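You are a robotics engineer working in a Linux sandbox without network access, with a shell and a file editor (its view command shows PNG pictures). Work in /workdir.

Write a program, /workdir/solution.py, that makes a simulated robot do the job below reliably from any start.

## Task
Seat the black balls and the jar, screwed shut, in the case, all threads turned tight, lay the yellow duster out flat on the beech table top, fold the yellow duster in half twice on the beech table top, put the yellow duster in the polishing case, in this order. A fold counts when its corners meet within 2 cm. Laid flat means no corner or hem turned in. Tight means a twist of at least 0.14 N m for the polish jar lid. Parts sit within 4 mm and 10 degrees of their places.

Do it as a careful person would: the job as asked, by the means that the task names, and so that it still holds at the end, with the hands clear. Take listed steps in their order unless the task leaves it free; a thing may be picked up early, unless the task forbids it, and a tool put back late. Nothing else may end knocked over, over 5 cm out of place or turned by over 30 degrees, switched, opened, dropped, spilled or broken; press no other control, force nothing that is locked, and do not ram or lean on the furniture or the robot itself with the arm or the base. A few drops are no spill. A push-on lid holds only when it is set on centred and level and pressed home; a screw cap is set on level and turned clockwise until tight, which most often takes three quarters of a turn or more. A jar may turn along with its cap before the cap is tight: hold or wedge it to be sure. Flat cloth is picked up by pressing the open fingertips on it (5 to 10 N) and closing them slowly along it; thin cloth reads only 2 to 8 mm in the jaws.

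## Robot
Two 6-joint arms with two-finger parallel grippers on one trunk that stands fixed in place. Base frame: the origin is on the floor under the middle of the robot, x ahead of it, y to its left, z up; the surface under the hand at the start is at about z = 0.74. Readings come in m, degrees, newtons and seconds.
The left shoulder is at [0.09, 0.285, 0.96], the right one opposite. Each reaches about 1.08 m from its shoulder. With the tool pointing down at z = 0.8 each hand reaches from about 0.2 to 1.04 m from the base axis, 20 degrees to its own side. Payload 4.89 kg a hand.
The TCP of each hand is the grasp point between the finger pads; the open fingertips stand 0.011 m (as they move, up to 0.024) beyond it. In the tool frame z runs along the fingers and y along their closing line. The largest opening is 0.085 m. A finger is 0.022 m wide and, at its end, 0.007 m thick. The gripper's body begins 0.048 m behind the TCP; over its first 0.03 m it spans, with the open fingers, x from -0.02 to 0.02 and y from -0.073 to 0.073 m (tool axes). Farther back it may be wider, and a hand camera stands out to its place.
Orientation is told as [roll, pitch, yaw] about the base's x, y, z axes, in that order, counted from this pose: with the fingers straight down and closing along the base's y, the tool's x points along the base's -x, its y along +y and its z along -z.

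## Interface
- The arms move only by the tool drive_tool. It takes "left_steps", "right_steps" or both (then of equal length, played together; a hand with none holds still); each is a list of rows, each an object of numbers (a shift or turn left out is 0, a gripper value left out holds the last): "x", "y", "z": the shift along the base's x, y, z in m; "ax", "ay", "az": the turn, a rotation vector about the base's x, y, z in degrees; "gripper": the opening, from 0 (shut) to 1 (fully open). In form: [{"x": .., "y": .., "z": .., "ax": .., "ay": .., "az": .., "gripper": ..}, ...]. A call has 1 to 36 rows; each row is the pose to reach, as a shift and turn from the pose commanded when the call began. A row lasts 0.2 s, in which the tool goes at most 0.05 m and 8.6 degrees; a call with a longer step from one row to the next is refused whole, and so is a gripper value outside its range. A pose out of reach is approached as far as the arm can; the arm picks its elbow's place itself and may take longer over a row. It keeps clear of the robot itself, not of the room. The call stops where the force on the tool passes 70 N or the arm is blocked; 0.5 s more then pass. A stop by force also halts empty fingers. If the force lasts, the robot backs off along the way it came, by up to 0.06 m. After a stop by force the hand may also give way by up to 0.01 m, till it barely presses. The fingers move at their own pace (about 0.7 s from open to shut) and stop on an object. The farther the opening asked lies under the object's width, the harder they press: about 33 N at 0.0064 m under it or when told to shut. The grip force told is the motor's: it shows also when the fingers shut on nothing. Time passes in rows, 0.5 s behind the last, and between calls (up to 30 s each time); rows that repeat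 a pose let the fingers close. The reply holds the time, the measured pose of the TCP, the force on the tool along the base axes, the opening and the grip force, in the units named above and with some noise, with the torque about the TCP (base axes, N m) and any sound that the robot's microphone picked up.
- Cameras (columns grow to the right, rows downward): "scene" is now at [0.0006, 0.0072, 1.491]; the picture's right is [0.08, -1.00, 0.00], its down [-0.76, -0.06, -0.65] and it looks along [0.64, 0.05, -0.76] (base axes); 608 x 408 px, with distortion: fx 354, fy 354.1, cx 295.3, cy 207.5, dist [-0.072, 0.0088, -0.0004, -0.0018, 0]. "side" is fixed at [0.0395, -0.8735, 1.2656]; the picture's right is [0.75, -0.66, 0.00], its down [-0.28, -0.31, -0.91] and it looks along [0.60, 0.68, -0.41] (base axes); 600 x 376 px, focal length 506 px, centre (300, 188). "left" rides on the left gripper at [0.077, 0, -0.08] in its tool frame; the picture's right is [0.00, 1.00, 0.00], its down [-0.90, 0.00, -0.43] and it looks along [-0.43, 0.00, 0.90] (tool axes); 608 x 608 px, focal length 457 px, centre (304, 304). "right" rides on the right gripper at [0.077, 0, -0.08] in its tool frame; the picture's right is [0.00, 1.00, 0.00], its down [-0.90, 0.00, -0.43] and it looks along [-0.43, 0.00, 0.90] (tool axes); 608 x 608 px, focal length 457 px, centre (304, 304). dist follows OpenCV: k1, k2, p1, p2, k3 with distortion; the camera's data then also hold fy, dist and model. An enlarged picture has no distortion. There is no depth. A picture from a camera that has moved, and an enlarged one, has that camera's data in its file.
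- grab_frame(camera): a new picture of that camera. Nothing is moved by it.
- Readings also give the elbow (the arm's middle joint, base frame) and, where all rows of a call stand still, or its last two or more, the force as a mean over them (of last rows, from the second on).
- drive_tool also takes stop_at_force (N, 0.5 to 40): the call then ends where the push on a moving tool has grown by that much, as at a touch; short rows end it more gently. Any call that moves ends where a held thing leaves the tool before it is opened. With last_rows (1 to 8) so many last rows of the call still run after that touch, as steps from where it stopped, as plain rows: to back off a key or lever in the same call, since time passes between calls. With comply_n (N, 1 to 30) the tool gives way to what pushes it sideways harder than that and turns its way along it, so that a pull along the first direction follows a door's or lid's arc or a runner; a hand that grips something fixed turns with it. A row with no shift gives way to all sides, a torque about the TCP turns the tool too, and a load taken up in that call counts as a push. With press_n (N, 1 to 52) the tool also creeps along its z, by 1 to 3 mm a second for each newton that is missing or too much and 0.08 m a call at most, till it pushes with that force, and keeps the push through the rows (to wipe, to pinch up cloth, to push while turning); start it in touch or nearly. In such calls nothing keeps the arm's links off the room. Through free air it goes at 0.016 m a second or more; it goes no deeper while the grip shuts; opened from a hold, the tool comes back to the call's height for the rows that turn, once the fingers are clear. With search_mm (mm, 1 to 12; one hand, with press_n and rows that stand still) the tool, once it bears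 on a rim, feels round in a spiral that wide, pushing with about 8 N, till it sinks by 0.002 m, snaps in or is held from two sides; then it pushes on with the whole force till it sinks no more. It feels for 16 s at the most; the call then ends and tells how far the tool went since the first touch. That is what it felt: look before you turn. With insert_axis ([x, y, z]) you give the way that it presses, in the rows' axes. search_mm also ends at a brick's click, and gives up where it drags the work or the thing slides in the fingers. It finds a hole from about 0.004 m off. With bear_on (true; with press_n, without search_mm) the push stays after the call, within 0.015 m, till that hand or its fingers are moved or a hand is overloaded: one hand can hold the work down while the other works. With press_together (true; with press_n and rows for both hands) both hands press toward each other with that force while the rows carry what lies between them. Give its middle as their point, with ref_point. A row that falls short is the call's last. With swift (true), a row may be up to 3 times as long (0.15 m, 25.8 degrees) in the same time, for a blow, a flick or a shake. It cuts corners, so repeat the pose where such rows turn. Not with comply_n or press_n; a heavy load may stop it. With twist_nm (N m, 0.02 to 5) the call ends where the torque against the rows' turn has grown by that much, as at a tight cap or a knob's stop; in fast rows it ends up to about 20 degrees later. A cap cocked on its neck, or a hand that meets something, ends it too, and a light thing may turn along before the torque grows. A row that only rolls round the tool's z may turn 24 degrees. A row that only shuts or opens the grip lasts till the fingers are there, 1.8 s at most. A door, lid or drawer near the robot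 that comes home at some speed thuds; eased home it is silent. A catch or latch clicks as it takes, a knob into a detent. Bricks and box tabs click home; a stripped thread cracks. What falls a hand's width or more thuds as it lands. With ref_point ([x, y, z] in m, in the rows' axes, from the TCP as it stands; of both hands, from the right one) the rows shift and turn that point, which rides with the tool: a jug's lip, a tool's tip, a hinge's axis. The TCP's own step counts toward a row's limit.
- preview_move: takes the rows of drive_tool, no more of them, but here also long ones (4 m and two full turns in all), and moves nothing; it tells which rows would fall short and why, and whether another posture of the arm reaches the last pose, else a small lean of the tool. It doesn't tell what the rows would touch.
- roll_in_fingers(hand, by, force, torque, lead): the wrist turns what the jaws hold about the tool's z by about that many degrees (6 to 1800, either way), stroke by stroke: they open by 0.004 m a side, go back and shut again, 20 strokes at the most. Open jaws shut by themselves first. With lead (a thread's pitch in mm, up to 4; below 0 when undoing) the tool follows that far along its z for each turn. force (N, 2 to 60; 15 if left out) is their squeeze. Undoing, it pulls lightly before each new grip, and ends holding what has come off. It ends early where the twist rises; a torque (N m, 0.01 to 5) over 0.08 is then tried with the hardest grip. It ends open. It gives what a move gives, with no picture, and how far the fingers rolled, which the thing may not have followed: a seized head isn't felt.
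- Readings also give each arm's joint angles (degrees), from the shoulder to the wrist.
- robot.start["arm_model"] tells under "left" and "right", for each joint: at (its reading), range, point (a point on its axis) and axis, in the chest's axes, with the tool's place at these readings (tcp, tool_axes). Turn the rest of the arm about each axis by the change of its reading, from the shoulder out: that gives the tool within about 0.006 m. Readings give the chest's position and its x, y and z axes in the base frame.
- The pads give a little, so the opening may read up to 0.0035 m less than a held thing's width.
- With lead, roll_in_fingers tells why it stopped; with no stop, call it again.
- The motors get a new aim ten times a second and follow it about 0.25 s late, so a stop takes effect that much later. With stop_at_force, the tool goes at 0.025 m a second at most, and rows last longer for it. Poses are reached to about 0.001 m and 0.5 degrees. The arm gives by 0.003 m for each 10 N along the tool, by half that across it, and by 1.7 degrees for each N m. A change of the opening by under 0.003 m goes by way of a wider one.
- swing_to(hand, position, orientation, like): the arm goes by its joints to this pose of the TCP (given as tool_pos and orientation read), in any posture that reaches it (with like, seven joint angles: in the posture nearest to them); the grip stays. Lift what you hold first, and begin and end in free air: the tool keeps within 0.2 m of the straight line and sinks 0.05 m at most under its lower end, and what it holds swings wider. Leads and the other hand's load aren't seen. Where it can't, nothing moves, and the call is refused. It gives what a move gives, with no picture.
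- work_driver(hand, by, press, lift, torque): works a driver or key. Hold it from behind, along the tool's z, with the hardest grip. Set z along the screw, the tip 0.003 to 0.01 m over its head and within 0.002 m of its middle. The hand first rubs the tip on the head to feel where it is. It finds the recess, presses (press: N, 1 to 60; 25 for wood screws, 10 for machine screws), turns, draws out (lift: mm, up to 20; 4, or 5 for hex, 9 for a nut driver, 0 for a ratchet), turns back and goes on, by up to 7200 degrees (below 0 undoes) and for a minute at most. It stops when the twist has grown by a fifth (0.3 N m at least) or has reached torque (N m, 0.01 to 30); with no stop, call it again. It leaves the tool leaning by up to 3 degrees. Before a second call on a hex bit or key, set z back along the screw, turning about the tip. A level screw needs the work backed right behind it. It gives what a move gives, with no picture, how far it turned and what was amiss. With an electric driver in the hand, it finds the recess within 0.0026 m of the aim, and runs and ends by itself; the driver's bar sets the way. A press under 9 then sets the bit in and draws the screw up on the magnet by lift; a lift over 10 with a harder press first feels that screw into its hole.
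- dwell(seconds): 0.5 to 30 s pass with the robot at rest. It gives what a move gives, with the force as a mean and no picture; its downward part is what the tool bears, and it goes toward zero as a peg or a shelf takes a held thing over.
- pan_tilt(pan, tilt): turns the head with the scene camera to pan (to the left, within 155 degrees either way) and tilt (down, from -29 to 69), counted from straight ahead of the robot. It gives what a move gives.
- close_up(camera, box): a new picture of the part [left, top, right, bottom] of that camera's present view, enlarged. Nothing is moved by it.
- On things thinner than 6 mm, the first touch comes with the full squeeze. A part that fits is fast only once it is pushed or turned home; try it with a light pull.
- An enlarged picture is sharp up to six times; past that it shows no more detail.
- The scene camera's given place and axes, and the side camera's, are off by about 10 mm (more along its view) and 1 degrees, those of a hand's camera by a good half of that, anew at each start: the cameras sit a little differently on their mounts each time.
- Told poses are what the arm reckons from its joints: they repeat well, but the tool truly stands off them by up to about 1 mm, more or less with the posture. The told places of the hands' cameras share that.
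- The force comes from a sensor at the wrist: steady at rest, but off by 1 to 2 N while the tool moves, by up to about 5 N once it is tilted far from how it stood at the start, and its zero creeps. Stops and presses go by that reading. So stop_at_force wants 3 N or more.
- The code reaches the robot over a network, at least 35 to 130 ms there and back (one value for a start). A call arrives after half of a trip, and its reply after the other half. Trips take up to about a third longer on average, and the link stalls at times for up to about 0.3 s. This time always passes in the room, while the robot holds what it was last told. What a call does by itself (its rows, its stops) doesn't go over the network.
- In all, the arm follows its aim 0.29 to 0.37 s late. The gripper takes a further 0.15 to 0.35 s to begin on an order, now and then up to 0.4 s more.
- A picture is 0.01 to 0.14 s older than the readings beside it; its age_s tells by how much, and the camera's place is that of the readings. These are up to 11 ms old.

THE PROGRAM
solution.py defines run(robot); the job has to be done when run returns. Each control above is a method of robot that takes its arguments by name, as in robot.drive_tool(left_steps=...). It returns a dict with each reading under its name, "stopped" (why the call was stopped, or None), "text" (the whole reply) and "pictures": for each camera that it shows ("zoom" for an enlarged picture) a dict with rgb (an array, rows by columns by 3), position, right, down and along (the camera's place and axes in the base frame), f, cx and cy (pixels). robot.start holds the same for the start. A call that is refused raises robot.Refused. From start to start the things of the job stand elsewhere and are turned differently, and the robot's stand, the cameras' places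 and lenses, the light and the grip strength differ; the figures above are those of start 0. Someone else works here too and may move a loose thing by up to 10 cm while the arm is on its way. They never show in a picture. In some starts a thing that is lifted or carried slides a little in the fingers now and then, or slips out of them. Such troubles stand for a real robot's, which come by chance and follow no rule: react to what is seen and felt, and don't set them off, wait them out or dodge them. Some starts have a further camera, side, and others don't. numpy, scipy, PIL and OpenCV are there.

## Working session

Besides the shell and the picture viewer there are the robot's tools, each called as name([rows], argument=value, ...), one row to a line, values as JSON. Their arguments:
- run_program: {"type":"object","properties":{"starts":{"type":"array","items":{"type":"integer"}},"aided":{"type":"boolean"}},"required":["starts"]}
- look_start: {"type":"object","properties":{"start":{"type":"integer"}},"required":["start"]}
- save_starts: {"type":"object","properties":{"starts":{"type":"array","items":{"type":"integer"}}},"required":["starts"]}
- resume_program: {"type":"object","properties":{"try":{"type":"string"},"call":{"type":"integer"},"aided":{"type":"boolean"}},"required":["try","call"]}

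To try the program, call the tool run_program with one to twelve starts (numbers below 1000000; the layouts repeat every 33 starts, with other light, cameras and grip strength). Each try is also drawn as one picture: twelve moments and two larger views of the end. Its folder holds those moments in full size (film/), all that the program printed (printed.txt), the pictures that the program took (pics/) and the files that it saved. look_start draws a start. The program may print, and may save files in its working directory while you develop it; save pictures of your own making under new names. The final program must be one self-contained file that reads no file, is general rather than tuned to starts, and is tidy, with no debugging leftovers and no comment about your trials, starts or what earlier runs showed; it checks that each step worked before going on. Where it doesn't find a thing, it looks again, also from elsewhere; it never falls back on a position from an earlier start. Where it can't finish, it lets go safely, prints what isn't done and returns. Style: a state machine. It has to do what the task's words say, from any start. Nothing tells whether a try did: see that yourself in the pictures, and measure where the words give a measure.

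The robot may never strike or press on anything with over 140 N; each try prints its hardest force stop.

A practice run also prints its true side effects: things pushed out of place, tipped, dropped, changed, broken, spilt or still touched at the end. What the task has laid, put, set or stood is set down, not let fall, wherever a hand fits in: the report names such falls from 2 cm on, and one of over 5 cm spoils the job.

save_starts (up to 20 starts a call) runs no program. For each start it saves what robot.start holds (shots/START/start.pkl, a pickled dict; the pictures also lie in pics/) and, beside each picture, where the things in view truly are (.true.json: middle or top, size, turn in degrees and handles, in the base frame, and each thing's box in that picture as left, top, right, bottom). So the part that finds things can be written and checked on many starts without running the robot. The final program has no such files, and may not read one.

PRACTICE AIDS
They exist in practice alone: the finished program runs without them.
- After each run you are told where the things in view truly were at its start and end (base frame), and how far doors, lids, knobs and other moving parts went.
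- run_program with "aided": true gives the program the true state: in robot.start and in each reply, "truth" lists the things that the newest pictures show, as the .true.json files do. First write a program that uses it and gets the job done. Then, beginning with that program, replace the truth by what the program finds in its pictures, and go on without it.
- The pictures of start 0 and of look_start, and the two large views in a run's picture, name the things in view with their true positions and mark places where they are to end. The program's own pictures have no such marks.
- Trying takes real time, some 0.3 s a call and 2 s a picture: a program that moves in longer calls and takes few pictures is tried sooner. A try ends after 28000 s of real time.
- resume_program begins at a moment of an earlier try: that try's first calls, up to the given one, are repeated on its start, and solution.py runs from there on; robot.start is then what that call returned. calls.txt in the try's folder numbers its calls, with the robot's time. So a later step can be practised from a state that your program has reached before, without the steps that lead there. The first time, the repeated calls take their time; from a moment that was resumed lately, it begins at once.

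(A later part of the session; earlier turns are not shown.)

View /workdir/tmp/m.png

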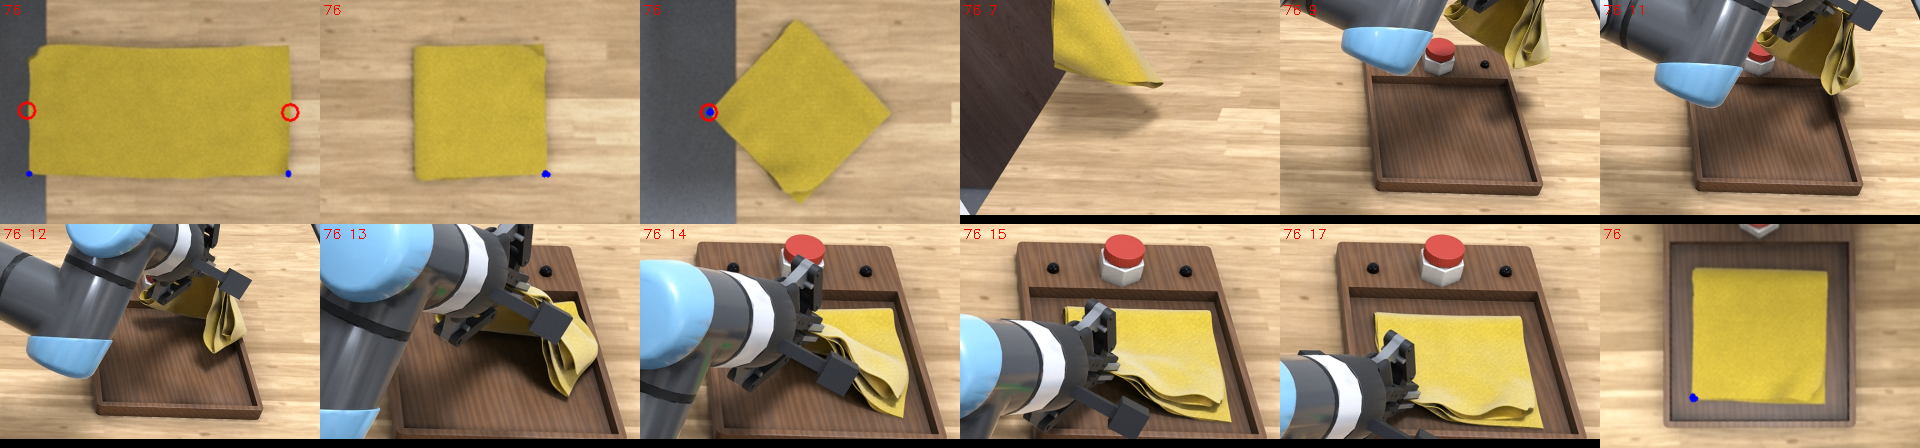

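```bash
cd /workdir && wc -l src/*.py && cat src/i_folder.py
```

```text
   361 src/a_core.py
   133 src/b_view.py
    62 src/c_find.py
   153 src/d_parts.py
    63 src/dbg.py
   147 src/e_duster.py
   102 src/f_bench.py
   296 src/g_parts.py
   231 src/h_fingers.py
   394 src/i_folder.py
   155 src/j_job.py
  2097 total


# ---------------------------------------------------------------- spreading, folding and stowing

PINCH_DEPTH, OFF_MIDDLE, QUARTER_REACH = 0.015, 0.046, 0.105
OVERHANG, CORNER_OVERHANG, BRINK_GAP = 0.02, 0.028, 0.0025
MOST_LACK, FLAP_DEPTH = 0.008, 0.015


class Folder:
    """Spreads, folds and stows the duster."""

    def __init__(self, bench):
        self.bench, self.rig, self.fingers = bench, bench.rig, Fingers(bench.rig)
        self.site = self.brink = self.place = self.length = None
        self.hangs = self.strokes = self.spins = self.tugs = self.all_tugs = self.undone = 0
        self.spines, self.held, self.tried = [], [], []

    def laid(self, place, move, spines=()):
        """Notes where a move has left the duster, where it held it, and the bearings of the spines of its folds."""
        self.place, self.spines, self.length, self.brink = place, list(spines), 0.0, None
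        self.held = [place_of(TIP, route[-1])[:2] for route in move.routes.values()]
        self.tried, self.strokes, self.spins, self.tugs = [], 0, 0, 0

    def choose_site(self):
        """The place and direction for spreading the duster that both hands reach best."""
        bench, choices = self.bench, []
        for along, turn in itertools.product(np.arange(-0.5, 0.5, 0.02), range(-60, 61, 30)):
            depth = 0.05 + DUSTER_SIDE / 2 * abs(heading(turn)).sum()
            site = Frame(bench.table.to_base([depth - bench.half[0], along]), bench.table.angle + turn)
            corners = site.to_base(rectangle(DUSTER_SIDE / 2))
            room = self.room_by_case(site.origin) - 0.002 * abs(turn)
            if abs(along) < bench.half[1] - 0.23 and room > 0.21:
                reach = max(distance(corner, self.rig.arms[hand].base[:2]) for corner, hand in zip(corners[::3], HANDS))
                choices.append((max(reach, 0.9) + 0.01 * reach - 0.3 * min(room, 0.27) + abs(turn) / 900, site))
        return min(choices, key=lambda choice: choice[0])[1]

    def trail(self, length):
        """Frames and heights that let this much hanging cloth down before the table and draw it onto the edge."""
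        table, site = self.bench.table, self.site
        slant = (site.angle - table.angle) / 2
        depth, along = table.to_local(site.origin) + (self.bench.half[0], 0)
        edge = table.to_base([-self.bench.half[0], along - depth * np.tan(np.radians(slant))])
        before = Frame(edge - 0.04 * table.axes[0], table.angle)
        return [(before, length + 0.05), (before, length - 0.08),
                (Frame(edge + 0.2 * length * table.axes[0], table.angle + 0.7 * slant), 0.05)]

    def ahead(self, along):
        return Frame(self.site.to_base([along, 0]), self.site.angle)

    def see(self):
        """The duster's shape, from a view of all of it."""
        bench = self.bench
        self.site = self.site or self.choose_site()
        wide = (find_duster(view, view.ground(view.centre), 0.5, 0.002) for view in bench.search_views())
        known = [] if self.place is None else [self.place]
        for place in itertools.chain(known, (shape.centre for shape in wide if shape)):
            for _ in range(3):
                shape = find_duster(bench.overview(place, 0.52, lean=-12), place)
                if shape is None or shape.is_whole() and distance(shape.centre, place) < 0.08:
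                    break
                place = shape.centre
            if shape:
                self.place = shape.centre
                DBG.cloth("seen"); DBG.pics[-1]["tag"] = "duster"; DBG.seen = DBG.pics[-1]; DBG.note(folds=len(self.spines), cover=shape.cover); DBG.snap(self)  #DBG
                return shape
        raise Setback("the duster is not in sight")

    def draw_out(self, tips, floor=0.0):
        """Draws the duster out by the first of some tips that allows it, as far as in reach; tells whether it did."""
        return any(self.draw_by(tip, share, floor) for share in (1.0, 0.6, 0.3) for tip in tips)

    def draw_by(self, tip, share, floor):
        """Hangs the duster from one tip and trails it over the site; tells whether that could be done."""
        middle = self.site.origin + 0.02 * self.away()
        way = unit(self.bench.table.axes[0] + 0.7 * self.away())
        point, turn = tip.point + PINCH_DEPTH * tip.inward, wrap(bearing(-way) - bearing(tip.inward))
        stops = [stop(point, 0.06), stop((point + self.place) / 2, 0.25)]
        stops += [stop(middle + share * along * way, height, turn) for along, height in (
            (-0.14, 0.41), (-0.14, 0.38), (0.14, 0.035), (0.15, 0.004), (0.24, 0.004))]
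        move = self.fingers.plan([Hold(point, bearing(tip.inward), PINCH_WIDTH, stops)], slack=45)
        if move:
            DBG.note(op="single", picks=[tip.point], cost=move.cost)  #DBG
            self.tried.append(tip.point)
            self.fingers.pinch(move, PINCH_WIDTH, floor)
            self.fingers.carry(move, last=-4, pace=0.035)
            self.hangs = 0
            self.laid(middle + 0.05 * way, move)
            self.fingers.unpinch(move, PINCH_WIDTH)
        return bool(move)

    def hem(self, tips):
        """The frame midway between two tips that faces away from the rest of the duster."""
        a, b = (tip.point for tip in tips)
        out = heading(bearing(a - b) + 90)
        return Frame((a + b) / 2, bearing(out * np.sign(out @ (a - self.place))))

    def hang_plan(self, tips):
        """A move that lifts the duster by two tips and draws it over the table's edge onto the site, same side up."""
        hem, holds = self.hem(tips), []
        if abs(wrap(self.bench.table.angle - hem.angle)) > 110:
            return None
        way = [(Frame(hem.to_base([-0.02, 0]), hem.angle), 0.04),
               (Frame((hem.origin + self.place) / 2, hem.angle), 0.28),
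               *self.trail(DUSTER_SIDE), (self.ahead(0.06), 0.02), (self.ahead(0.05), 0.004), (self.ahead(0.15), 0.004)]
        for tip in tips:
            point = tip.point + PINCH_DEPTH * tip.inward
            closing = hem.angle + 180 + 20 * np.sign(hem.to_local(point)[1])
            holds.append(Hold(point, closing, PINCH_WIDTH, carried(point, hem, way)))
        return self.fingers.plan(holds, slack=45)

    def lay_out(self, shape, tips):
        """Lays the duster out by two tips, or first turns it for that; tells whether either could be done."""
        move, facing = self.hang_plan(tips), self.hem(tips).angle
        if self.spins < 2 and (move is None or move.cost > 2.6 + self.spins and abs(wrap(facing - self.site.angle)) > 30):
            self.spins += 1
            self.slide(Frame(self.place, facing), self.ahead(-0.02), lag=40 * shape.cover)
            return True
        if move is None:
            return False
        DBG.note(op="pair", picks=[tip.point for tip in tips], cost=move.cost, ends=[r[-1] for r in move.routes.values()])  #DBG
        self.tried += [tip.point for tip in tips]
        self.fingers.pinch(move, PINCH_WIDTH)
        self.hangs += 1
        self.fingers.carry(move, last=7, pace=0.035)
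        slack = DUSTER_SIDE - 0.005 - distance(tips[0].point, tips[1].point)
        if slack > 0.01:
            move = self.fingers.stretch(move, slack)
        self.fingers.carry(move, first=7, last=-4, pace=0.03)
        self.laid(self.ahead(-0.02).origin, move)
        self.fingers.unpinch(move, PINCH_WIDTH)
        return True

    def smooth(self, corner, inward, reach, lean=1.8):
        """Pins the cloth with one finger this far inside a corner, and strokes it lightly outward with the other."""
        move = self.fingers.plan([Hold(corner, bearing(inward), reach, [stop(corner, 0.03)])], slack=30)
        if move:
            (hand, route), = move.routes.items()
            poses = [shifted(pose, np.r_[np.zeros(4), -lean * inward]) for pose in route[1::-1]]
            self.fingers.begin(move._replace(routes={hand: poses}), (0.003, reach), STROKE_FORCE + 1)
            self.fingers.withdraw([hand])

    def tidy(self, shape):
        """Strokes out the corners of a nearly flat duster that fall short, else squares it; tells whether it did."""
        dents = [(corner, dent) for corner, dent in zip(shape.corners(), shape.dents()) if 0.007 < dent < 0.05]
        if self.strokes or not dents:
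            return max(shape.dents()) < 0.013 and self.square(shape)
        self.strokes += 1
        for corner, dent in dents:
            DBG.note(op="smooth", picks=[d[0] for d in dents])  #DBG
            inward = unit(shape.centre - corner)
            self.smooth(corner + max(0.0, 2 * dent - 0.065) * inward, inward, min(0.08, 0.06 + dent))
        return True

    def square(self, shape):
        """Draws out the flat duster's hem or diagonal that lacks most of its length; tells whether it did."""
        (lack, ends), holds = shape.lack(), []
        if not MOST_LACK < lack < 0.04 or self.tugs >= 3:
            return False
        for corner, other in itertools.permutations(ends):
            point, out = corner + 0.025 * unit(shape.centre - corner), unit(corner - other)
            holds.append(Hold(point, bearing(out), 0.0, [stop(point, 0), stop(point + (lack / 2 + 0.001) * out, 0)]))
        move = self.fingers.plan(holds, slack=75)
        if move:
            DBG.note(op="tug", picks=list(ends), lack=lack, cost=move.cost)  #DBG
            self.tugs, self.all_tugs = self.tugs + 1, self.all_tugs + 1
            self.fingers.slide(move, 0.004)
        return bool(move)

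    def sweep(self, shape):
        """Sweeps a corner that lies turned back on top of the folded duster outward; tells whether it did."""
        corners = shape.corners()
        flap = [point for point in shape.inner_edges() if depth_in(corners, point) > FLAP_DEPTH]
        if len(flap) < 200 or self.strokes >= 2:
            return False
        inward = unit(shape.centre - corners[cdist(corners, flap).mean(axis=1).argmin()])
        DBG.note(op="sweep")  #DBG
        self.strokes += 1
        self.smooth(shape.centre - (0.067 - 0.012 * self.strokes) * inward, inward, SLIDE_WIDTH, lean=8)
        return True

    def free(self, shape):
        """Wipes the fingertips on which the duster has caught along the table."""
        hand = min(HANDS, key=lambda hand: distance(self.rig.pose(hand)[:3], shape.plan.view.position))
        arm = self.rig.arms[hand]
        self.place, self.spines = self.ahead(-0.04).origin, []
        route = [arm.leaning(TIP, above(self.ahead(along).origin, 0), arm.azimuth(self.place)) for along in (-0.1, 0)]
        self.fingers.slide(Move(0, {hand: route}) if route[1] is not None else None, PINCH_WIDTH)

    def retried(self, tip, deeper=0.0):
        """A tip, taken further in and valued less for each time that the fingers missed it."""
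        misses = sum(distance(tip.point, point) < 0.03 for point in self.tried)
        point = self.bench.on_table(tip.point + (deeper + 0.005 * misses) * tip.inward, 0.0)
        return Tip(point, tip.inward, tip.merit - 0.4 * misses)

    def hem_merit(self, shape, tips):
        """The log of the odds that two tips are the ends of one hem, less if it has to be turned or was just held."""
        a, b = (tip.point for tip in tips)
        across = Frame(a, bearing(b - a)).to_local(shape.outline)[:, 1]
        bulge, misfit = min(across.max(), -across.min()), abs(shape.way_round(a, b) - 0.29)
        merit = 0.8 * sum(tip.merit for tip in tips) - 0.87 * np.log(10 * misfit + 0.1) - 24 * bulge
        again = sum(distance(point, held) < 0.06 for point in (a, b) for held in self.held) >= 2
        turn = abs(wrap(self.hem(tips).angle - self.site.angle))
        return merit - 200 * max(distance(a, b) - 0.297, 0) - 2 * again - (0.2 + self.spins) * turn / 120

    def spread(self, shape):
        """Opens the duster further: by two tips, or by one where that has long been in vain."""
        if len(self.spines) == 2 and self.room_by_case(shape.centre) > 0.1 and self.sweep(shape):
            return
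        if self.spines:
            self.spines, self.hangs = [], math.inf
            self.undone += 1
        if self.meets_case(shape):
            tips = [self.retried(tip, 0.015) for tip in shape.tips()]
            if self.draw_out(sorted(tips, key=lambda tip: -tip.merit), CASE_HEIGHT):
                return
        if shape.cover > 0.88 and self.tidy(shape):
            return
        tips = [self.retried(tip) for tip in shape.tips() if self.room_by_case(tip.point) > 0.025]
        pairs = [(a, b) for a, b in itertools.combinations(tips, 2) if 0.15 < distance(a.point, b.point) < 0.315]
        pairs.sort(key=lambda pair: -self.hem_merit(shape, pair))
        patience = np.interp(shape.cover, (0.3, 0.6, 0.9), (3, 6, 12))
        if self.hangs < patience and any(self.lay_out(shape, pair) for pair in pairs[:5]):
            return
        tips.sort(key=lambda tip: -tip.merit - 15 * distance(tip.point, shape.centre))
        if not self.draw_out(tips):
            raise Setback("no tip of the duster is in reach")

    def away(self):
        """The way from the case toward the site, square to the case's side."""
        case = self.bench.case
        return max((sign * axis for axis in case.axes for sign in (1, -1)),
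                   key=lambda way: way @ (self.site.origin - case.origin))

    def turn_over_plan(self, brink, overhang=OVERHANG):
        """A move that takes the end that overhangs at a brink, near its corners, and lays it on the other end.

        It keeps low, turns over early and gives way toward the spine, so that the spine's loose end rolls along flat.
        """
        out, spine = brink.axes[0], brink.axes[1] * np.copysign(1, brink.axes[1] @ heading(self.spines[0]))
        start = brink.to_base([BRINK_GAP, 0]) - OFF_MIDDLE * spine
        run = self.length + 0.002 - 2 * (overhang - BRINK_GAP)
        arc = ((0.06, 0.01, 0.07, 40), (0.2, 0.03, 0.105, -3), (0.43, 0.04, 0.105, -40), (0.8, 0.04, 0.09, -46),
               (0.98, 0.015, 0.055, -50), (1, 0, 0, -52))
        return self.fingers.edge_plan(start, out, [
            stop(start + run * (aside * spine - along * out), CLAMP_HEIGHT + run * rise, lean=-lean * out)
            for along, aside, rise, lean in arc])

    def lift_in_plan(self, brink, overhang=CORNER_OVERHANG):
        """A move that takes the corners that overhang at a brink, hangs the duster from them and lays it in the tray."""
        case, start, moves = self.bench.case, Frame(brink.to_base([BRINK_GAP, 0]), brink.angle), []
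        end = QUARTER_REACH - overhang + BRINK_GAP
        for corner in (135, -135, 45, -45):
            tray = Frame(case.to_base(TRAY_AT), brink.angle + wrap(case.angle + corner - brink.angle))
            way = ((start, -0.025, 0.07, 55), (start, -0.13, 0.22, 50), (tray, -0.075, 0.22, 50), (tray, -0.07, 0.18, 50),
                   (tray, 0.0, 0.105, 52), (tray, end - 0.025, 0.04, 55), (tray, end, CASE_FLOOR + CLAMP_HEIGHT, 55))
            move = self.fingers.edge_plan(start.origin, start.axes[0], [
                stop(frame.to_base([along, 0]), height, frame.angle - start.angle, -lean * frame.axes[0])
                for frame, along, height, lean in way])
            moves.append(move and move._replace(cost=move.cost + (abs(tray.angle - start.angle) - abs(corner)) / 10))
        return cheapest(moves)

    def choose_brink(self, plan):
        """The handiest place on the table's edge, facing outward, for which there is a plan; seen from close by."""
        bench, choices = self.bench, []
        for turn, along in itertools.product((90, 180, 270), np.arange(-0.5, 0.5, 0.02)):
            depth, width = bench.half[::-1] if turn % 180 else bench.half
            side = Frame(bench.table.origin, bench.table.angle + turn)
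            brink = Frame(side.to_base([depth, along]), side.angle)
            if abs(along) < width - 0.1 and self.room_by_case(brink.to_base([-0.2, 0])) > 0.22:
                move = plan(brink)
                if move:
                    detour = distance(brink.origin, self.place) + abs(brink.axes[0] @ self.site.axes[0])
                    choices.append((move.cost + 30 * detour, brink))
        if not choices:
            raise Setback("no edge of the table is in reach")
        return bench.see_edge(min(choices, key=lambda choice: choice[0])[1])

    def halving_plan(self, ends):
        """A move that lifts the duster by the ends of a midline and draws it, doubled, onto the site."""
        line, angle = unit(ends[1] - ends[0]), self.bench.table.angle
        first = Frame(ends.mean(axis=0), angle + wrap(bearing(line) + 90 - angle, 180))
        way = [(first, 0.06), (first, 0.18), *self.trail(DUSTER_SIDE / 2), (self.ahead(0.01), 0.025),
               (self.ahead(0.035), 0.004)]
        holds = []
        for point in (ends[0] + 0.017 * line, ends[1] - 0.017 * line):
            stops = np.array(carried(point, first, way))
            stops[-3:, 4:] = -35 * self.site.axes[0]
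            holds.append(Hold(point, first.angle, 0.0, stops))
        move = self.fingers.plan(holds)
        return move and move._replace(cost=move.cost + abs(first.angle - angle) / 60)

    def fold_once(self, shape):
        """Lifts the duster along its midline, so that it hangs double, and lays it down."""
        middles = midpoints(shape.points())
        move = cheapest(self.halving_plan(ends) for ends in (middles[::2], middles[1::2]))
        if move is None:
            self.slide(box_around(shape.outline, self.site.angle)[0], self.site)
            return
        self.bench.overview(self.place, 0.5, -80); DBG.pics[-1]["tag"] = "side"  #DBG
        DBG.note(op="fold1", picks=[place_of(TIP, r[0])[:2] for r in move.routes.values()], cost=move.cost)  #DBG
        self.fingers.pinch(move, 0.034)
        self.fingers.carry(move, last=7)
        self.fingers.carry(move, first=7)
        self.laid(self.ahead(-0.035).origin, move, [self.site.angle])
        self.fingers.brush_off(dict(zip(HANDS, [(0.012, 0.032), (0.012, -0.032)] @ self.site.axes)), 0.006)

    def take_at_brink(self, plan, end, wanted, thickness):
        """Slides an end of the duster this far over the brink or, if it lies so, takes it and returns the move on."""
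        brink, overhang = self.brink, self.brink.to_local(end.origin)[0]
        ready = abs(wrap(end.angle - brink.angle)) < 6 and abs(overhang - wanted) < 0.004
        move = ready and plan(Frame(end.to_base([-overhang, 0]), end.angle), overhang)
        if not move:
            self.slide(Frame(end.to_base([-0.1, 0]), end.angle), Frame(brink.to_base([wanted - 0.1, 0]), brink.angle))
            return None
        DBG.note(op=("fold2", "stow")[len(self.spines) - 1], picks=[end.to_base([-self.length, 0]), end.origin])  #DBG
        self.tried.append(end.origin)
        if not self.fingers.clamp(move):
            self.brink = Frame(brink.to_base([0.002, 0]), brink.angle)
            raise Setback("the lower finger met the table's edge")
        self.fingers.check_hold(move.routes, thickness if len(self.tried) < 3 else ONE_LAYER)
        return move

    def fold_twice(self, shape):
        """Slides one end of the halved duster over the table's edge, takes it there and lays it on the other."""
        middles = midpoints(shape.corners())
        ends = max(middles[::2], middles[1::2], key=lambda pair: distance(*pair))
        self.length = max(self.length, distance(*ends))
        self.brink = self.brink or self.choose_brink(self.turn_over_plan)
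        inner, outer = sorted(ends, key=self.brink.axes[0].dot)
        way = unit(outer - inner)
        end = Frame(inner + self.length * way, bearing(way))
        move = self.take_at_brink(self.turn_over_plan, end, OVERHANG, TWO_LAYERS)
        if move:
            self.fingers.carry(move, first=3, pace=0.02)
            self.laid(inner + DUSTER_SIDE / 4 * way, move, [*self.spines, end.angle])
            DBG.pic(next(iter(move.routes)), "laid")  #DBG
            self.fingers.brush_off(dict.fromkeys(move.routes, -0.03 * way), 0.015)

    def room_by_case(self, point):
        return -depth_in(self.bench.case.to_base(rectangle(CASE_HALF)), point)

    def meets_case(self, shape):
        return min(map(self.room_by_case, shape.outline[::10])) < 0.005

    def slide(self, start, goal, lag=0.0):
        """Slides the duster, whose rim may lag in a turn, from one frame to another or as far as a hand reaches well."""
        plans = []
        for share in (1.0, 0.7, 0.5, 0.3):
            shift, turn = share * (goal.origin - start.origin), share * wrap(goal.angle - start.angle)
            move = self.fingers.slide_plan(start.origin, start.origin + shift, turn, np.clip(turn / 2, -lag, lag))
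            plans.append((move.cost - share if move else np.inf, move, shift, turn))
        _, move, shift, turn = min(plans, key=lambda plan: plan[0])
        DBG.note(op="slide", cost=move and move.cost)  #DBG
        self.fingers.slide(move, SLIDE_WIDTH)
        end = Frame(start.origin + shift, start.angle + turn)
        self.place, *self.held = end.to_base(start.to_local([self.place, *self.held]))
        self.spines = [spine + turn for spine in self.spines]

    def is_neat(self, shape):
        """Whether the duster lies as it should after its folds so far.

        It allows for the creases that much handling leaves, and for the droop of an end that was slid over the brink.
        """
        folds, allowance = len(self.spines), 0.0003 * self.undone ** 2 + 0.004 * bool(self.brink)
        if self.meets_case(shape):
            centred = distance(self.bench.case.to_local(shape.centre), TRAY_AT) < 0.045
            return folds == 2 and centred and shape.fault(self.spines, STOWED) < allowance
        if folds:
            return shape.fault(self.spines, HALVED if folds == 1 else QUARTERED) < allowance
        return shape.fault([], FLAT) < 0 and shape.lack()[0] < MOST_LACK + min(0.0004 * self.all_tugs, 0.006)

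    def is_stowed(self, shape):
        return (abs(self.bench.case.to_local(shape.outline) - TRAY_AT) < TRAY_HALF + 0.002).all()

    def stow(self, shape):
        """Takes the folded duster by its four corners at the table's edge and lays it in the tray, or centres it there."""
        tray = Frame(self.bench.case.to_base(TRAY_AT), self.bench.case.angle)
        if self.meets_case(shape):
            self.slide(box_around(shape.outline, tray.angle)[0], tray)
            return
        self.brink = self.brink or self.choose_brink(self.lift_in_plan)
        corner = min(shape.corners(), key=sum(map(heading, self.spines)).dot)
        end = Frame(corner, bearing(corner - shape.centre))
        move = self.take_at_brink(self.lift_in_plan, end, CORNER_OVERHANG, FOUR_LAYERS)
        if move:
            (hand, route), = move.routes.items()
            turn = route[-1][3] - route[0][3]
            self.fingers.carry(move, first=3, last=8, pace=0.02)
            self.fingers.carry(move, first=8, last=10, pace=0.02)
            self.fingers.carry(move, first=10, pace=0.012)
            self.laid(tray.origin, move, [spine + turn for spine in self.spines])
            DBG.pic(hand, "laid")  #DBG
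            self.fingers.brush_off({hand: 0.032 * heading(end.angle + turn)}, 0.016)
```

```bash
cd /workdir && cat src/h_fingers.py && ls runs/076_start301 && tail -60 runs/076_start301/log.txt | cut -c1-260
```

```text
# ---------------------------------------------------------------- handling cloth

# A hold closes the fingers along a bearing: astride a point or, with a sweep, one finger from that point to the other.
# It then takes the point through its stops: rows of x, y, height over the table, turn, and lean in x and y.
Hold = namedtuple("Hold", "point closing sweep stops")
Move = namedtuple("Move", "cost routes")
PINCH_FORCE, STROKE_FORCE = 7, 5
PINCH_WIDTH, EDGE_WIDTH, SLIDE_WIDTH = 0.036, 0.057, 0.08
ONE_LAYER, TWO_LAYERS, FOUR_LAYERS = 0.0013, 0.0018, 0.0018
CLAMP_HEIGHT = 0.009


def stop(point, height, turn=0.0, lean=(0.0, 0.0)):
    return np.r_[point, height, turn, lean]


def carried(point, first, way):
    """The stops of a point that rides with a frame through a list of frames and heights."""
    turns = np.unwrap([0] + [frame.angle - first.angle for frame, _ in way], period=360)[1:]
    return [stop(frame.to_base(first.to_local(point)), height, turn) for (frame, height), turn in zip(way, turns)]


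def cheapest(moves):
    return min(filter(None, moves), key=lambda move: move.cost, default=None)


def lower_tip(yaw, lean, width):
    """The end, in tool axes, of the lower pad of a hand that leans along its closing line."""
    return np.array([0.0, -np.sign(heading(yaw + 90) @ lean) * width / 2, tip_length(width)])


class Fingers:
    """Plans and makes the moves of one or both hands on cloth."""

    def __init__(self, rig):
        self.rig = rig

    def postures(self, hand, hold, slack, tilts):
        """The poses in which a hand can begin a hold, each with its cost and the tilt that it keeps."""
        arm, postures = self.rig.arms[hand], []
        azimuths = [arm.azimuth(point) for point in (hold.point, hold.stops[-1])]
        for turn, side, tilt in itertools.product(range(-slack, slack + 1, 15), (90, -90), tilts):
            yaw = azimuths[0] + wrap(hold.closing + side + turn - azimuths[0])
            wound = max(abs(yaw - azimuths[0]), abs(yaw + hold.stops[-1][3] - azimuths[1]))
            middle = above(hold.point + hold.sweep / 2 * heading(hold.closing + turn), 0.0)
            pose = arm.pitching(TIP, middle, yaw, tilt) if wound < 155 else None
            if pose is not None:
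                postures.append((abs(turn) / 25 + np.linalg.norm(pose[4:]) / 20 + (wound / 140) ** 3, pose, tilt))
        return postures

    def route(self, hand, hold, first, tilt):
        """A hold's poses: open, closed, and through its stops; None if one is out of reach."""
        arm, line = self.rig.arms[hand], heading(first[3] + 90)
        sweep = hold.sweep * np.sign(line @ heading(hold.closing))
        poses = [first, shifted(first, sweep / 2 * line)]
        for x, y, height, turn, *lean in divided(hold.stops):
            yaw = first[3] + turn
            point = above((x, y) + sweep * heading(yaw + 90), height)
            if height < 0.021 and not any(lean):
                pose = arm.pitching(TIP, point, yaw, tilt, 44)
            else:
                pose = arm.leaning(TIP, point, yaw, lean + tilt * heading(yaw), 76)
            if pose is None or np.linalg.norm(pose[4:]) > 50 + 60 * height:
                return None
            poses.append(pose)
        return [raised(pose, FINGER_HALF_WIDTH * np.sin(np.radians(np.linalg.norm(pose[4:])))) for pose in poses]

    def plan(self, holds, slack=0):
        """The cheapest move that gives one or two holds to the hands, or None."""
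        tilts = (0,) if len(holds) == 1 else (0, 10, -10, 20, -20)
        postures = {(hand, index): self.postures(hand, hold, slack, tilts)
                    for hand in HANDS for index, hold in enumerate(holds)}

        @functools.cache
        def route(hand, index, choice):
            return self.route(hand, holds[index], *postures[hand, index][choice][1:])

        def best(hands):
            options = [[(posture[0], hand, index, choice) for choice, posture in enumerate(postures[hand, index])]
                       for index, hand in enumerate(hands)]
            for picks in sorted(itertools.product(*options), key=lambda picks: sum(pick[0] for pick in picks))[:250]:
                routes = {pick[1]: route(*pick[1:]) for pick in picks}
                if all(routes.values()) and (len(holds) == 1 or all(
                        self.rig.gap(dict(zip(routes, poses))) > 0.02 for poses in zip(*routes.values()))):
                    leans = [distance(poses[-1][4:], hold.stops[-1][4:])
                             for poses, hold in zip(routes.values(), holds)]
                    return Move(sum(pick[0] for pick in picks) + sum(leans) / 30, routes)
            return None

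        return cheapest(map(best, itertools.permutations(HANDS, len(holds))))

    def edge_plan(self, start, out, stops):
        """A move that leads the lower fingertip under cloth that hangs out at a point, then through some stops."""
        approach = [above(start + gap * out, height) for gap, height in ((0.04, -0.037), (0, -0.035), (0, 0.002))]
        for slope, (hand, arm) in itertools.product((70, 63, 56, 49), self.rig.arms.items()):
            yaw, lean = arm.azimuth(start) + wrap(bearing(out) + 90 - arm.azimuth(start), 180), -slope * out
            route = [pose_with(lower_tip(yaw, lean, EDGE_WIDTH), point, yaw, lean) for point in approach]
            if arm.spare(route[1]) > 0 and arm.wrist_is_clear(route[0]):
                route += [pose_with(TIP, above(row, row[2]), yaw + row[3], row[4:])
                          for row in divided([stop(start, CLAMP_HEIGHT, lean=lean), *stops], 2)]
                if all(arm.spare(pose) > 0 for pose in route[::-1]):
                    return Move(-slope, {hand: route})
        return None

    def slide_plan(self, start, end, turn, lag):
        """A move that keeps both open fingertips on the table between two points, and overturns by a lag; or None."""
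        moves = []
        for (hand, arm), roll in itertools.product(self.rig.arms.items(), range(-60, 61, 15)):
            yaw = arm.azimuth(start) + roll - (turn + lag) / 2
            route = [arm.pitching(UP * tip_length(SLIDE_WIDTH), above(point, 0.0), yaw + angle)
                     for point, angle in ((start, 0), (end, turn + lag), (end, turn))]
            if all(pose is not None for pose in route):
                lean = sum(np.linalg.norm(pose[4:]) for pose in route[:2])
                moves.append(Move(lean / 25 + abs(roll) / 300, {hand: route}))
        return cheapest(moves)

    def hover(self, poses, width, height=0.12):
        """Brings the hands over these poses."""
        self.rig.travel({hand: self.rig.arms[hand].lifted(pose, height) for hand, pose in poses.items()}, height, width)

    def press(self, hands, force, depth=0.035):
        for hand in hands:
            self.rig.touch(hand, depth)
        self.rig.call("drive_tool", **{hand + "_steps": [{"z": 0.0}] * 5 for hand in hands}, press_n=force)

    def land(self, move, width, force, floor=0.0):
        """Presses the fingertips on the cloth where a move begins; it may lie this high over the table."""
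        if move is None:
            raise Setback("the duster lies out of reach")
        poses = {hand: raised(route[0], floor) for hand, route in move.routes.items()}
        self.hover(poses, width)
        self.rig.move_all({hand: [raised(pose, 0.04), raised(pose, 0.014)] for hand, pose in poses.items()}, pace=0.025)
        self.press(poses, force, floor + 0.035)

    def rub(self, shifts, widths, force):
        """Takes the pressed fingertips slowly from one opening to another while the hands shift."""
        shares, steps = np.r_[np.linspace(0, 1, 12), 1], {}
        for hand, shift in shifts.items():
            pose = self.rig.pose(hand)
            steps[hand + "_steps"] = [self.rig.row(pose, shifted(pose, late * shift), np.interp(share, (0, 1), widths))
                                      for late, share in itertools.pairwise(shares)]
        if self.rig.call("drive_tool", **steps, press_n=force)["stopped"]:
            self.rig.grip(shifts, widths[1], widths[1], press_n=force)

    def begin(self, move, widths, force, floor=0.0):
        self.land(move, widths[0], force, floor)
        self.rub({hand: route[1] - route[0] for hand, route in move.routes.items()}, widths, force)
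        self.rig.follow({hand: [raised(self.rig.pose(hand), 0.007)] for hand in move.routes}, pace=0.002)

    def pinch(self, move, width, floor=0.0, force=PINCH_FORCE):
        self.begin(move, (width, 0.0), force, floor)
        self.check_hold(move.routes)

    def check_hold(self, hands, least=ONE_LAYER):
        DBG.widths(hands)  #DBG
        if min(map(self.rig.width, hands)) < least:
            raise Setback("the fingers have no hold of the duster")

    def clamp(self, move):
        """Brings the lower finger up under an overhanging edge and takes hold; tells whether its way was free."""
        (hand, route), = move.routes.items()
        self.hover({hand: route[0], OTHER[hand]: self.rig.refuge(OTHER[hand], route)}, EDGE_WIDTH)
        self.rig.move(hand, raised(route[0], 0.04), route[0], pace=0.02)
        if self.rig.follow({hand: route[1:3]}, pace=0.005, stop_at_force=10):
            self.rig.move(hand, route[0], pace=0.01)
            return False
        self.close_down(hand)
        return True

    def close_down(self, hand):
        """Shuts the upper finger on the lower one, which keeps its place."""
        pose = self.rig.pose(hand)
        yaw, lean = pose[3], pose[4:]
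        anchor = raised(place_of(lower_tip(yaw, lean, EDGE_WIDTH), pose), 0.001)
        rows = [self.rig.row(pose, pose_with(lower_tip(yaw, lean, width), anchor, yaw, lean), width)
                for width in np.r_[np.linspace(EDGE_WIDTH, 0, 10), 0, 0]]
        self.rig.call("drive_tool", **{hand + "_steps": rows})

    def drag(self, routes):
        """Takes the pressed fingertips along these routes from where they are, and lifts them off."""
        rig = self.rig
        rig.follow({hand: [shifted(rig.pose(hand), pose - route[0]) for pose in route[1:]]
                    for hand, route in routes.items()}, pace=0.012, turn_pace=5, press_n=STROKE_FORCE)
        self.withdraw(routes)

    def slide(self, move, width):
        self.land(move, width, STROKE_FORCE, floor=0.01)
        self.drag(move.routes)

    def carry(self, move, first=2, last=None, pace=0.025):
        self.rig.move_all({hand: route[first:last] for hand, route in move.routes.items()}, pace=pace)
        if last:
            self.check_hold(move.routes)

    def stretch(self, move, slack):
        """Draws the hands apart until the held hem is taut; returns the move, widened to match."""
        rig = self.rig
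        poses = {hand: rig.pose(hand) for hand in HANDS}
        out = {hand: unit(place_of(TIP, poses[hand]) - place_of(TIP, poses[OTHER[hand]])) for hand in HANDS}
        taut = rig.follow({hand: [shifted(poses[hand], out[hand] * slack / 2)] for hand in HANDS},
                          pace=0.002, stop_at_force=3)
        gain = distance(rig.pose("left")[:3], poses["left"][:3]) - 0.004 * bool(taut)
        return move._replace(routes={hand: [shifted(pose, gain * out[hand]) for pose in route]
                                     for hand, route in move.routes.items()})

    def withdraw(self, hands):
        rig = self.rig
        rig.follow({hand: [rig.arms[hand].lifted(rig.pose(hand), 0.1)] for hand in hands}, pace=0.02)

    def brush_off(self, shifts, rise):
        """Opens the fingers a little and shifts them off the cloth, which lays the held part down."""
        rig = self.rig
        rig.follow({hand: [raised(rig.pose(hand), rise / 3)] * 3 for hand in shifts}, width=0.016)
        ends = {hand: shifted(rig.pose(hand), np.r_[shift, rise]) for hand, shift in shifts.items()}
        rig.follow({hand: [rig.arms[hand].lifted(end, 0)] for hand, end in ends.items()}, pace=0.01)
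        self.withdraw(shifts)

    def unpinch(self, move, width):
        """Makes a move's last leg pressed on the cloth and opens on the way, which draws the pinched folds flat."""
        shifts = {}
        for hand, route in move.routes.items():
            step, line = route[-4] - route[-5], heading(route[-5][3] + 90)
            shifts[hand] = np.r_[line * np.copysign(math.hypot(*step[:2]), line @ step[:2]), step[2:]]
        self.press(shifts, STROKE_FORCE)
        self.rub(shifts, (0.004, width + 0.004), STROKE_FORCE)
        if max(map(np.linalg.norm, shifts.values())) > 0.001:
            self.drag({hand: route[-4:] for hand, route in move.routes.items()})
        else:
            self.withdraw(shifts)
calls.txt
film
film.png
log.txt
pics
pics.pkl
printed.txt
snaps.pkl
solution.py
#39 t728.0   . grab_frame {'camera': 'left'} pic 8
#40 t729.6   . drive_tool {'left_steps': 3, 'right_steps': 3} l [0.7127, 0.6184, 1.1646] [28.1, -10.4, -5.6] w 0.0851 g 0.0000 F [-0.6, 0.0, 1.1] Tz 0.0400 r [0.5238, -0.5443, 1.0399] [-31.2, 0.0, -0.4] w 0.0848 g 0.0000 F [-0.8, 0.2, 0.8] Tz -0.0100 
#41 t730.7   . dwell {'seconds': 0.5} 
#42 t730.7   . grab_frame {'camera': 'left'} pic 9
#42 t730.7 TRUE seen [[0.691, 0.708, 0.737], [0.692, 0.708, 0.732], [0.692, 0.71, 0.739], [0.694, 0.708, 0.738]] open 0.2700 top 0.7590 {}
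#42 t730.7 NOTE folds 2 cover 0.2556
#42 t730.7 NOTE sides [0.1465, 0.1476, 0.1479, 0.1516] dent 0.0012 step 0.0108 scatter 0.0000
#42 t730.7 NOTE op stow picks [[0.6913, 0.7095], [0.6913, 0.7095]]
#43 t735.4   . drive_tool {'left_steps': 12, 'right_steps': 12} l [0.6908, 0.7314, 0.8594] [0.9, 0.7, -70.2] w 0.0571 g 0.1000 F [-2.0, -1.8, 0.8] Tz 0.2700 r [0.5228, -0.5437, 1.04] [-31.2, 0.0, 0.2] w 0.0571 g 0.1000 F [-0.1, 0.1, 0.4] Tz 0.0200 
#44 t737.6   . drive_tool {'left_steps': 8} l [0.6914, 0.7317, 0.737] [0.4, 0.7, -69.8] w 0.0571 g 0.1000 F [-2.1, -1.7, 1.2] Tz 0.3200 
#45 t741.7   . drive_tool {'left_steps': 17, 'stop_at_force': 10} l [0.6917, 0.6912, 0.7747] [1.3, 1.2, -70.3] w 0.0571 g 0.0000 F [-1.9, -1.6, 0.6] Tz 0.2700 
#46 t744.8   . drive_tool {'left_steps': 12} l [0.6911, 0.7049, 0.7525] [1.2, 1.1, -70.6] w 0.0033 g 37.7000 F [-2.7, -2.8, 5.0] Tz 0.3900 
#46 t744.8 NOTE widths 0.0033
#47 t745.6   . drive_tool {'left_steps': 1} l [0.6918, 0.7063, 0.7557] [0.4, 0.7, -69.6] w 0.0026 g 37.9000 F [-2.1, -1.7, 1.3] Tz 0.2700 
#48 t746.7   . drive_tool {'left_steps': 2} l [0.6916, 0.6915, 0.7895] [0.5, 0.5, -62.5] w 0.0026 g 38.1000 F [-2.0, -1.5, 0.2] Tz 0.2600 
#49 t747.8   . drive_tool {'left_steps': 2} l [0.6909, 0.6772, 0.8237] [0.8, 1.0, -54.8] w 0.0026 g 37.8000 F [-1.5, -1.5, 0.4] Tz 0.1700 
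#50 t749.5   . drive_tool {'left_steps': 5} l [0.6931, 0.6244, 0.9006] [0.6, 0.6, -52.6] w 0.0026 g 37.5000 F [-2.2, -1.0, 0.0] Tz 0.2700 
#51 t751.2   . drive_tool {'left_steps': 5} l [0.6926, 0.5709, 0.9741] [0.8, 0.5, -50.3] w 0.0026 g 38.2000 F [-2.1, -0.8, 0.2] Tz 0.2500 
#52 t751.2   . grab_frame {'camera': 'scene'} pic 10
#53 t751.2   . close_up {'camera': 'scene', 'box': [98, 163, 207, 240]} pic 11
#53 t751.2 TRUE zoom 7 [[0.693, 0.573, 0.976], [0.693, 0.574, 0.976], [0.695, 0.575, 0.979], [0.696, 0.573, 0.977]] open 0.1000 top 0.9790 {}
#54 t756.5   . drive_tool {'left_steps': 22} l [0.732, 0.1483, 0.9769] [23.1, 18.1, -42.2] w 0.0026 g 37.6000 F [-1.5, -0.3, 0.1] Tz 0.1400 
#55 t761.7   . drive_tool {'left_steps': 22} l [0.7712, -0.2763, 0.9752] [45.8, 35.8, -34.9] w 0.0026 g 37.7000 F [-1.1, 0.1, 0.2] Tz 0.0500 
#56 t761.7   . close_up {'camera': 'scene', 'box': [310, 151, 424, 231]} pic 12
#56 t761.7 TRUE zoom 9 [[0.77, -0.275, 0.978], [0.769, -0.274, 0.978], [0.77, -0.272, 0.981], [0.773, -0.273, 0.978]] open 0.1000 top 0.9810 {}
#57 t762.8   . drive_tool {'left_steps': 2} l [0.7695, -0.2734, 0.9553] [45.8, 35.8, -34.9] w 0.0026 g 37.9000 F [-1.5, -0.6, 0.5] Tz 0.1200 
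#58 t764.1   . drive_tool {'left_steps': 2} l [0.7678, -0.2726, 0.9356] [45.8, 35.8, -34.9] w 0.0026 g 38.3000 F [-1.7, -0.4, 0.8] Tz 0.1000 
#59 t764.1   . close_up {'camera': 'scene', 'box': [310, 151, 424, 231]} pic 13
#59 t764.1 TRUE zoom 11 [[0.766, -0.272, 0.938], [0.766, -0.27, 0.938], [0.767, -0.268, 0.941], [0.769, -0.269, 0.939]] open 0.1000 top 0.9410 {}
#60 t765.9   . drive_tool {'left_steps': 5} l [0.7424, -0.2473, 0.897] [45.2, 36.2, -35.6] w 0.0026 g 37.3000 F [-1.0, -0.4, 0.2] Tz 0.0600 
#61 t765.9   . close_up {'camera': 'scene', 'box': [310, 151, 424, 231]} pic 14
#61 t765.9 TRUE zoom 12 [[0.741, -0.247, 0.9], [0.741, -0.245, 0.9], [0.741, -0.243, 0.903], [0.744, -0.244, 0.9]] open 0.1300 top 0.9030 {}
#62 t767.6   . drive_tool {'left_steps': 5} l [0.7178, -0.2238, 0.8604] [45.7, 37.2, -36.4] w 0.0026 g 37.8000 F [-1.3, -0.2, 0.7] Tz 0.1000 
#63 t767.6   . close_up {'camera': 'scene', 'box': [325, 162, 408, 220]} pic 15
#63 t767.6 TRUE zoom 13 [[0.716, -0.223, 0.863], [0.716, -0.222, 0.863], [0.717, -0.22, 0.866], [0.719, -0.22, 0.864]] open 0.1600 top 0.8660 {}
#64 t769.3   . drive_tool {'left_steps': 4} l [0.6972, -0.2039, 0.8269] [45.9, 38.6, -37.6] w 0.0026 g 37.5000 F [-1.3, -0.7, 0.7] Tz 0.1300 
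#65 t769.3   . close_up {'camera': 'scene', 'box': [325, 162, 408, 220]} pic 16
#65 t769.3 TRUE zoom 14 [[0.696, -0.203, 0.829], [0.696, -0.202, 0.829], [0.696, -0.199, 0.832], [0.699, -0.2, 0.83]] open 0.2100 top 0.8320 {}
#66 t770.8   . drive_tool {'left_steps': 4} l [0.6787, -0.1853, 0.794] [45.8, 39.1, -38.0] w 0.0026 g 37.7000 F [-1.5, -0.5, 0.8] Tz 0.1100 
#67 t770.8   . close_up {'camera': 'scene', 'box': [325, 162, 408, 220]} pic 17
#67 t770.8 TRUE zoom 15 [[0.678, -0.185, 0.796], [0.677, -0.183, 0.796], [0.678, -0.181, 0.799], [0.68, -0.182, 0.797]] open 0.2400 top 0.7990 {}
#68 t772.0   . drive_tool {'left_steps': 2} l [0.6691, -0.1761, 0.7801] [45.7, 39.6, -38.4] w 0.0026 g 37.9000 F [-1.7, -0.4, 0.6] Tz 0.1000 
#69 t773.1   . drive_tool {'left_steps': 2} l [0.6618, -0.1688, 0.7724] [45.6, 39.3, -38.2] w 0.0026 g 37.8000 F [1.7, -3.7, 9.6] Tz 0.1000 
#70 t773.1   . close_up {'camera': 'scene', 'box': [325, 162, 408, 220]} pic 18
#70 t773.1 TRUE zoom 17 [[0.661, -0.168, 0.775], [0.66, -0.167, 0.775], [0.661, -0.164, 0.778], [0.663, -0.165, 0.775]] open 0.2600 top 0.7780 {}
#71 t773.1   . grab_frame {'camera': 'left'} pic 19
#71 t773.1 TRUE laid [[0.661, -0.168, 0.775], [0.66, -0.167, 0.775], [0.661, -0.164, 0.778], [0.663, -0.165, 0.775]] open 0.2600 top 0.7780 {}
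#72 t774.5   . drive_tool {'left_steps': 3} l [0.6618, -0.1683, 0.7767] [45.8, 39.3, -38.5] w 0.0149 g 0.1000 F [1.0, -3.0, 8.8] Tz 0.0900 
#73 t776.0   . drive_tool {'left_steps': 4} l [0.6376, -0.1455, 0.7888] [45.9, 39.3, -38.6] w 0.0158 g 0.0000 F [-1.7, -0.4, 0.1] Tz 0.1500 
#74 t777.4   . drive_tool {'left_steps': 3} l [0.6379, -0.1455, 0.8396] [45.9, 39.3, -38.6] w 0.0158 g 0.0000 F [-1.8, 0.0, 0.2] Tz 0.0900 
#75 t782.0   . drive_tool {'left_steps': 19, 'right_steps': 19} l [0.5236, 0.5443, 1.0402] [31.0, 0.1, -0.2] w 0.0851 g 0.1000 F [-0.2, 0.1, 1.0] Tz -0.0200 r [0.7543, -0.2343, 1.1648] [3.9, -11.9, -0.9] w 0.0848 g 0.0000 F [0.6, 0.0, 0.8] Tz 0.0100 
#76 t783.1   . dwell {'seconds': 0.5} 
#77 t783.1   . grab_frame {'camera': 'right'} pic 20
#78 t785.6   . drive_tool {'left_steps': 3, 'right_steps': 3} l [0.5236, 0.5442, 1.0401] [31.1, 0.2, 0.1] w 0.0851 g 0.0000 F [0.6, -0.1, 0.5] Tz 0.0000 r [0.7428, -0.2259, 1.1646] [5.3, -11.8, -1.2] w 0.0851 g 0.0000 F [0.6, 0.4, 0.9] Tz 0.0100 
#79 t786.7   . dwell {'seconds': 0.5} 
#80 t786.7   . grab_frame {'camera': 'right'} pic 21
#80 t786.7 TRUE seen [[0.649, -0.157, 0.748], [0.648, -0.154, 0.746], [0.65, -0.153, 0.749], [0.652, -0.154, 0.748]] open 0.2500 top 0.7660 {}
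#80 t786.7 NOTE folds 2 cover 0.2590
#80 t786.7 NOTE sides [0.147, 0.1482, 0.1492, 0.1521] dent 0.0006 step 0.0000 scatter 0.0000
#80 t786.7 real seconds 235.1367 cpu 8.1729
```

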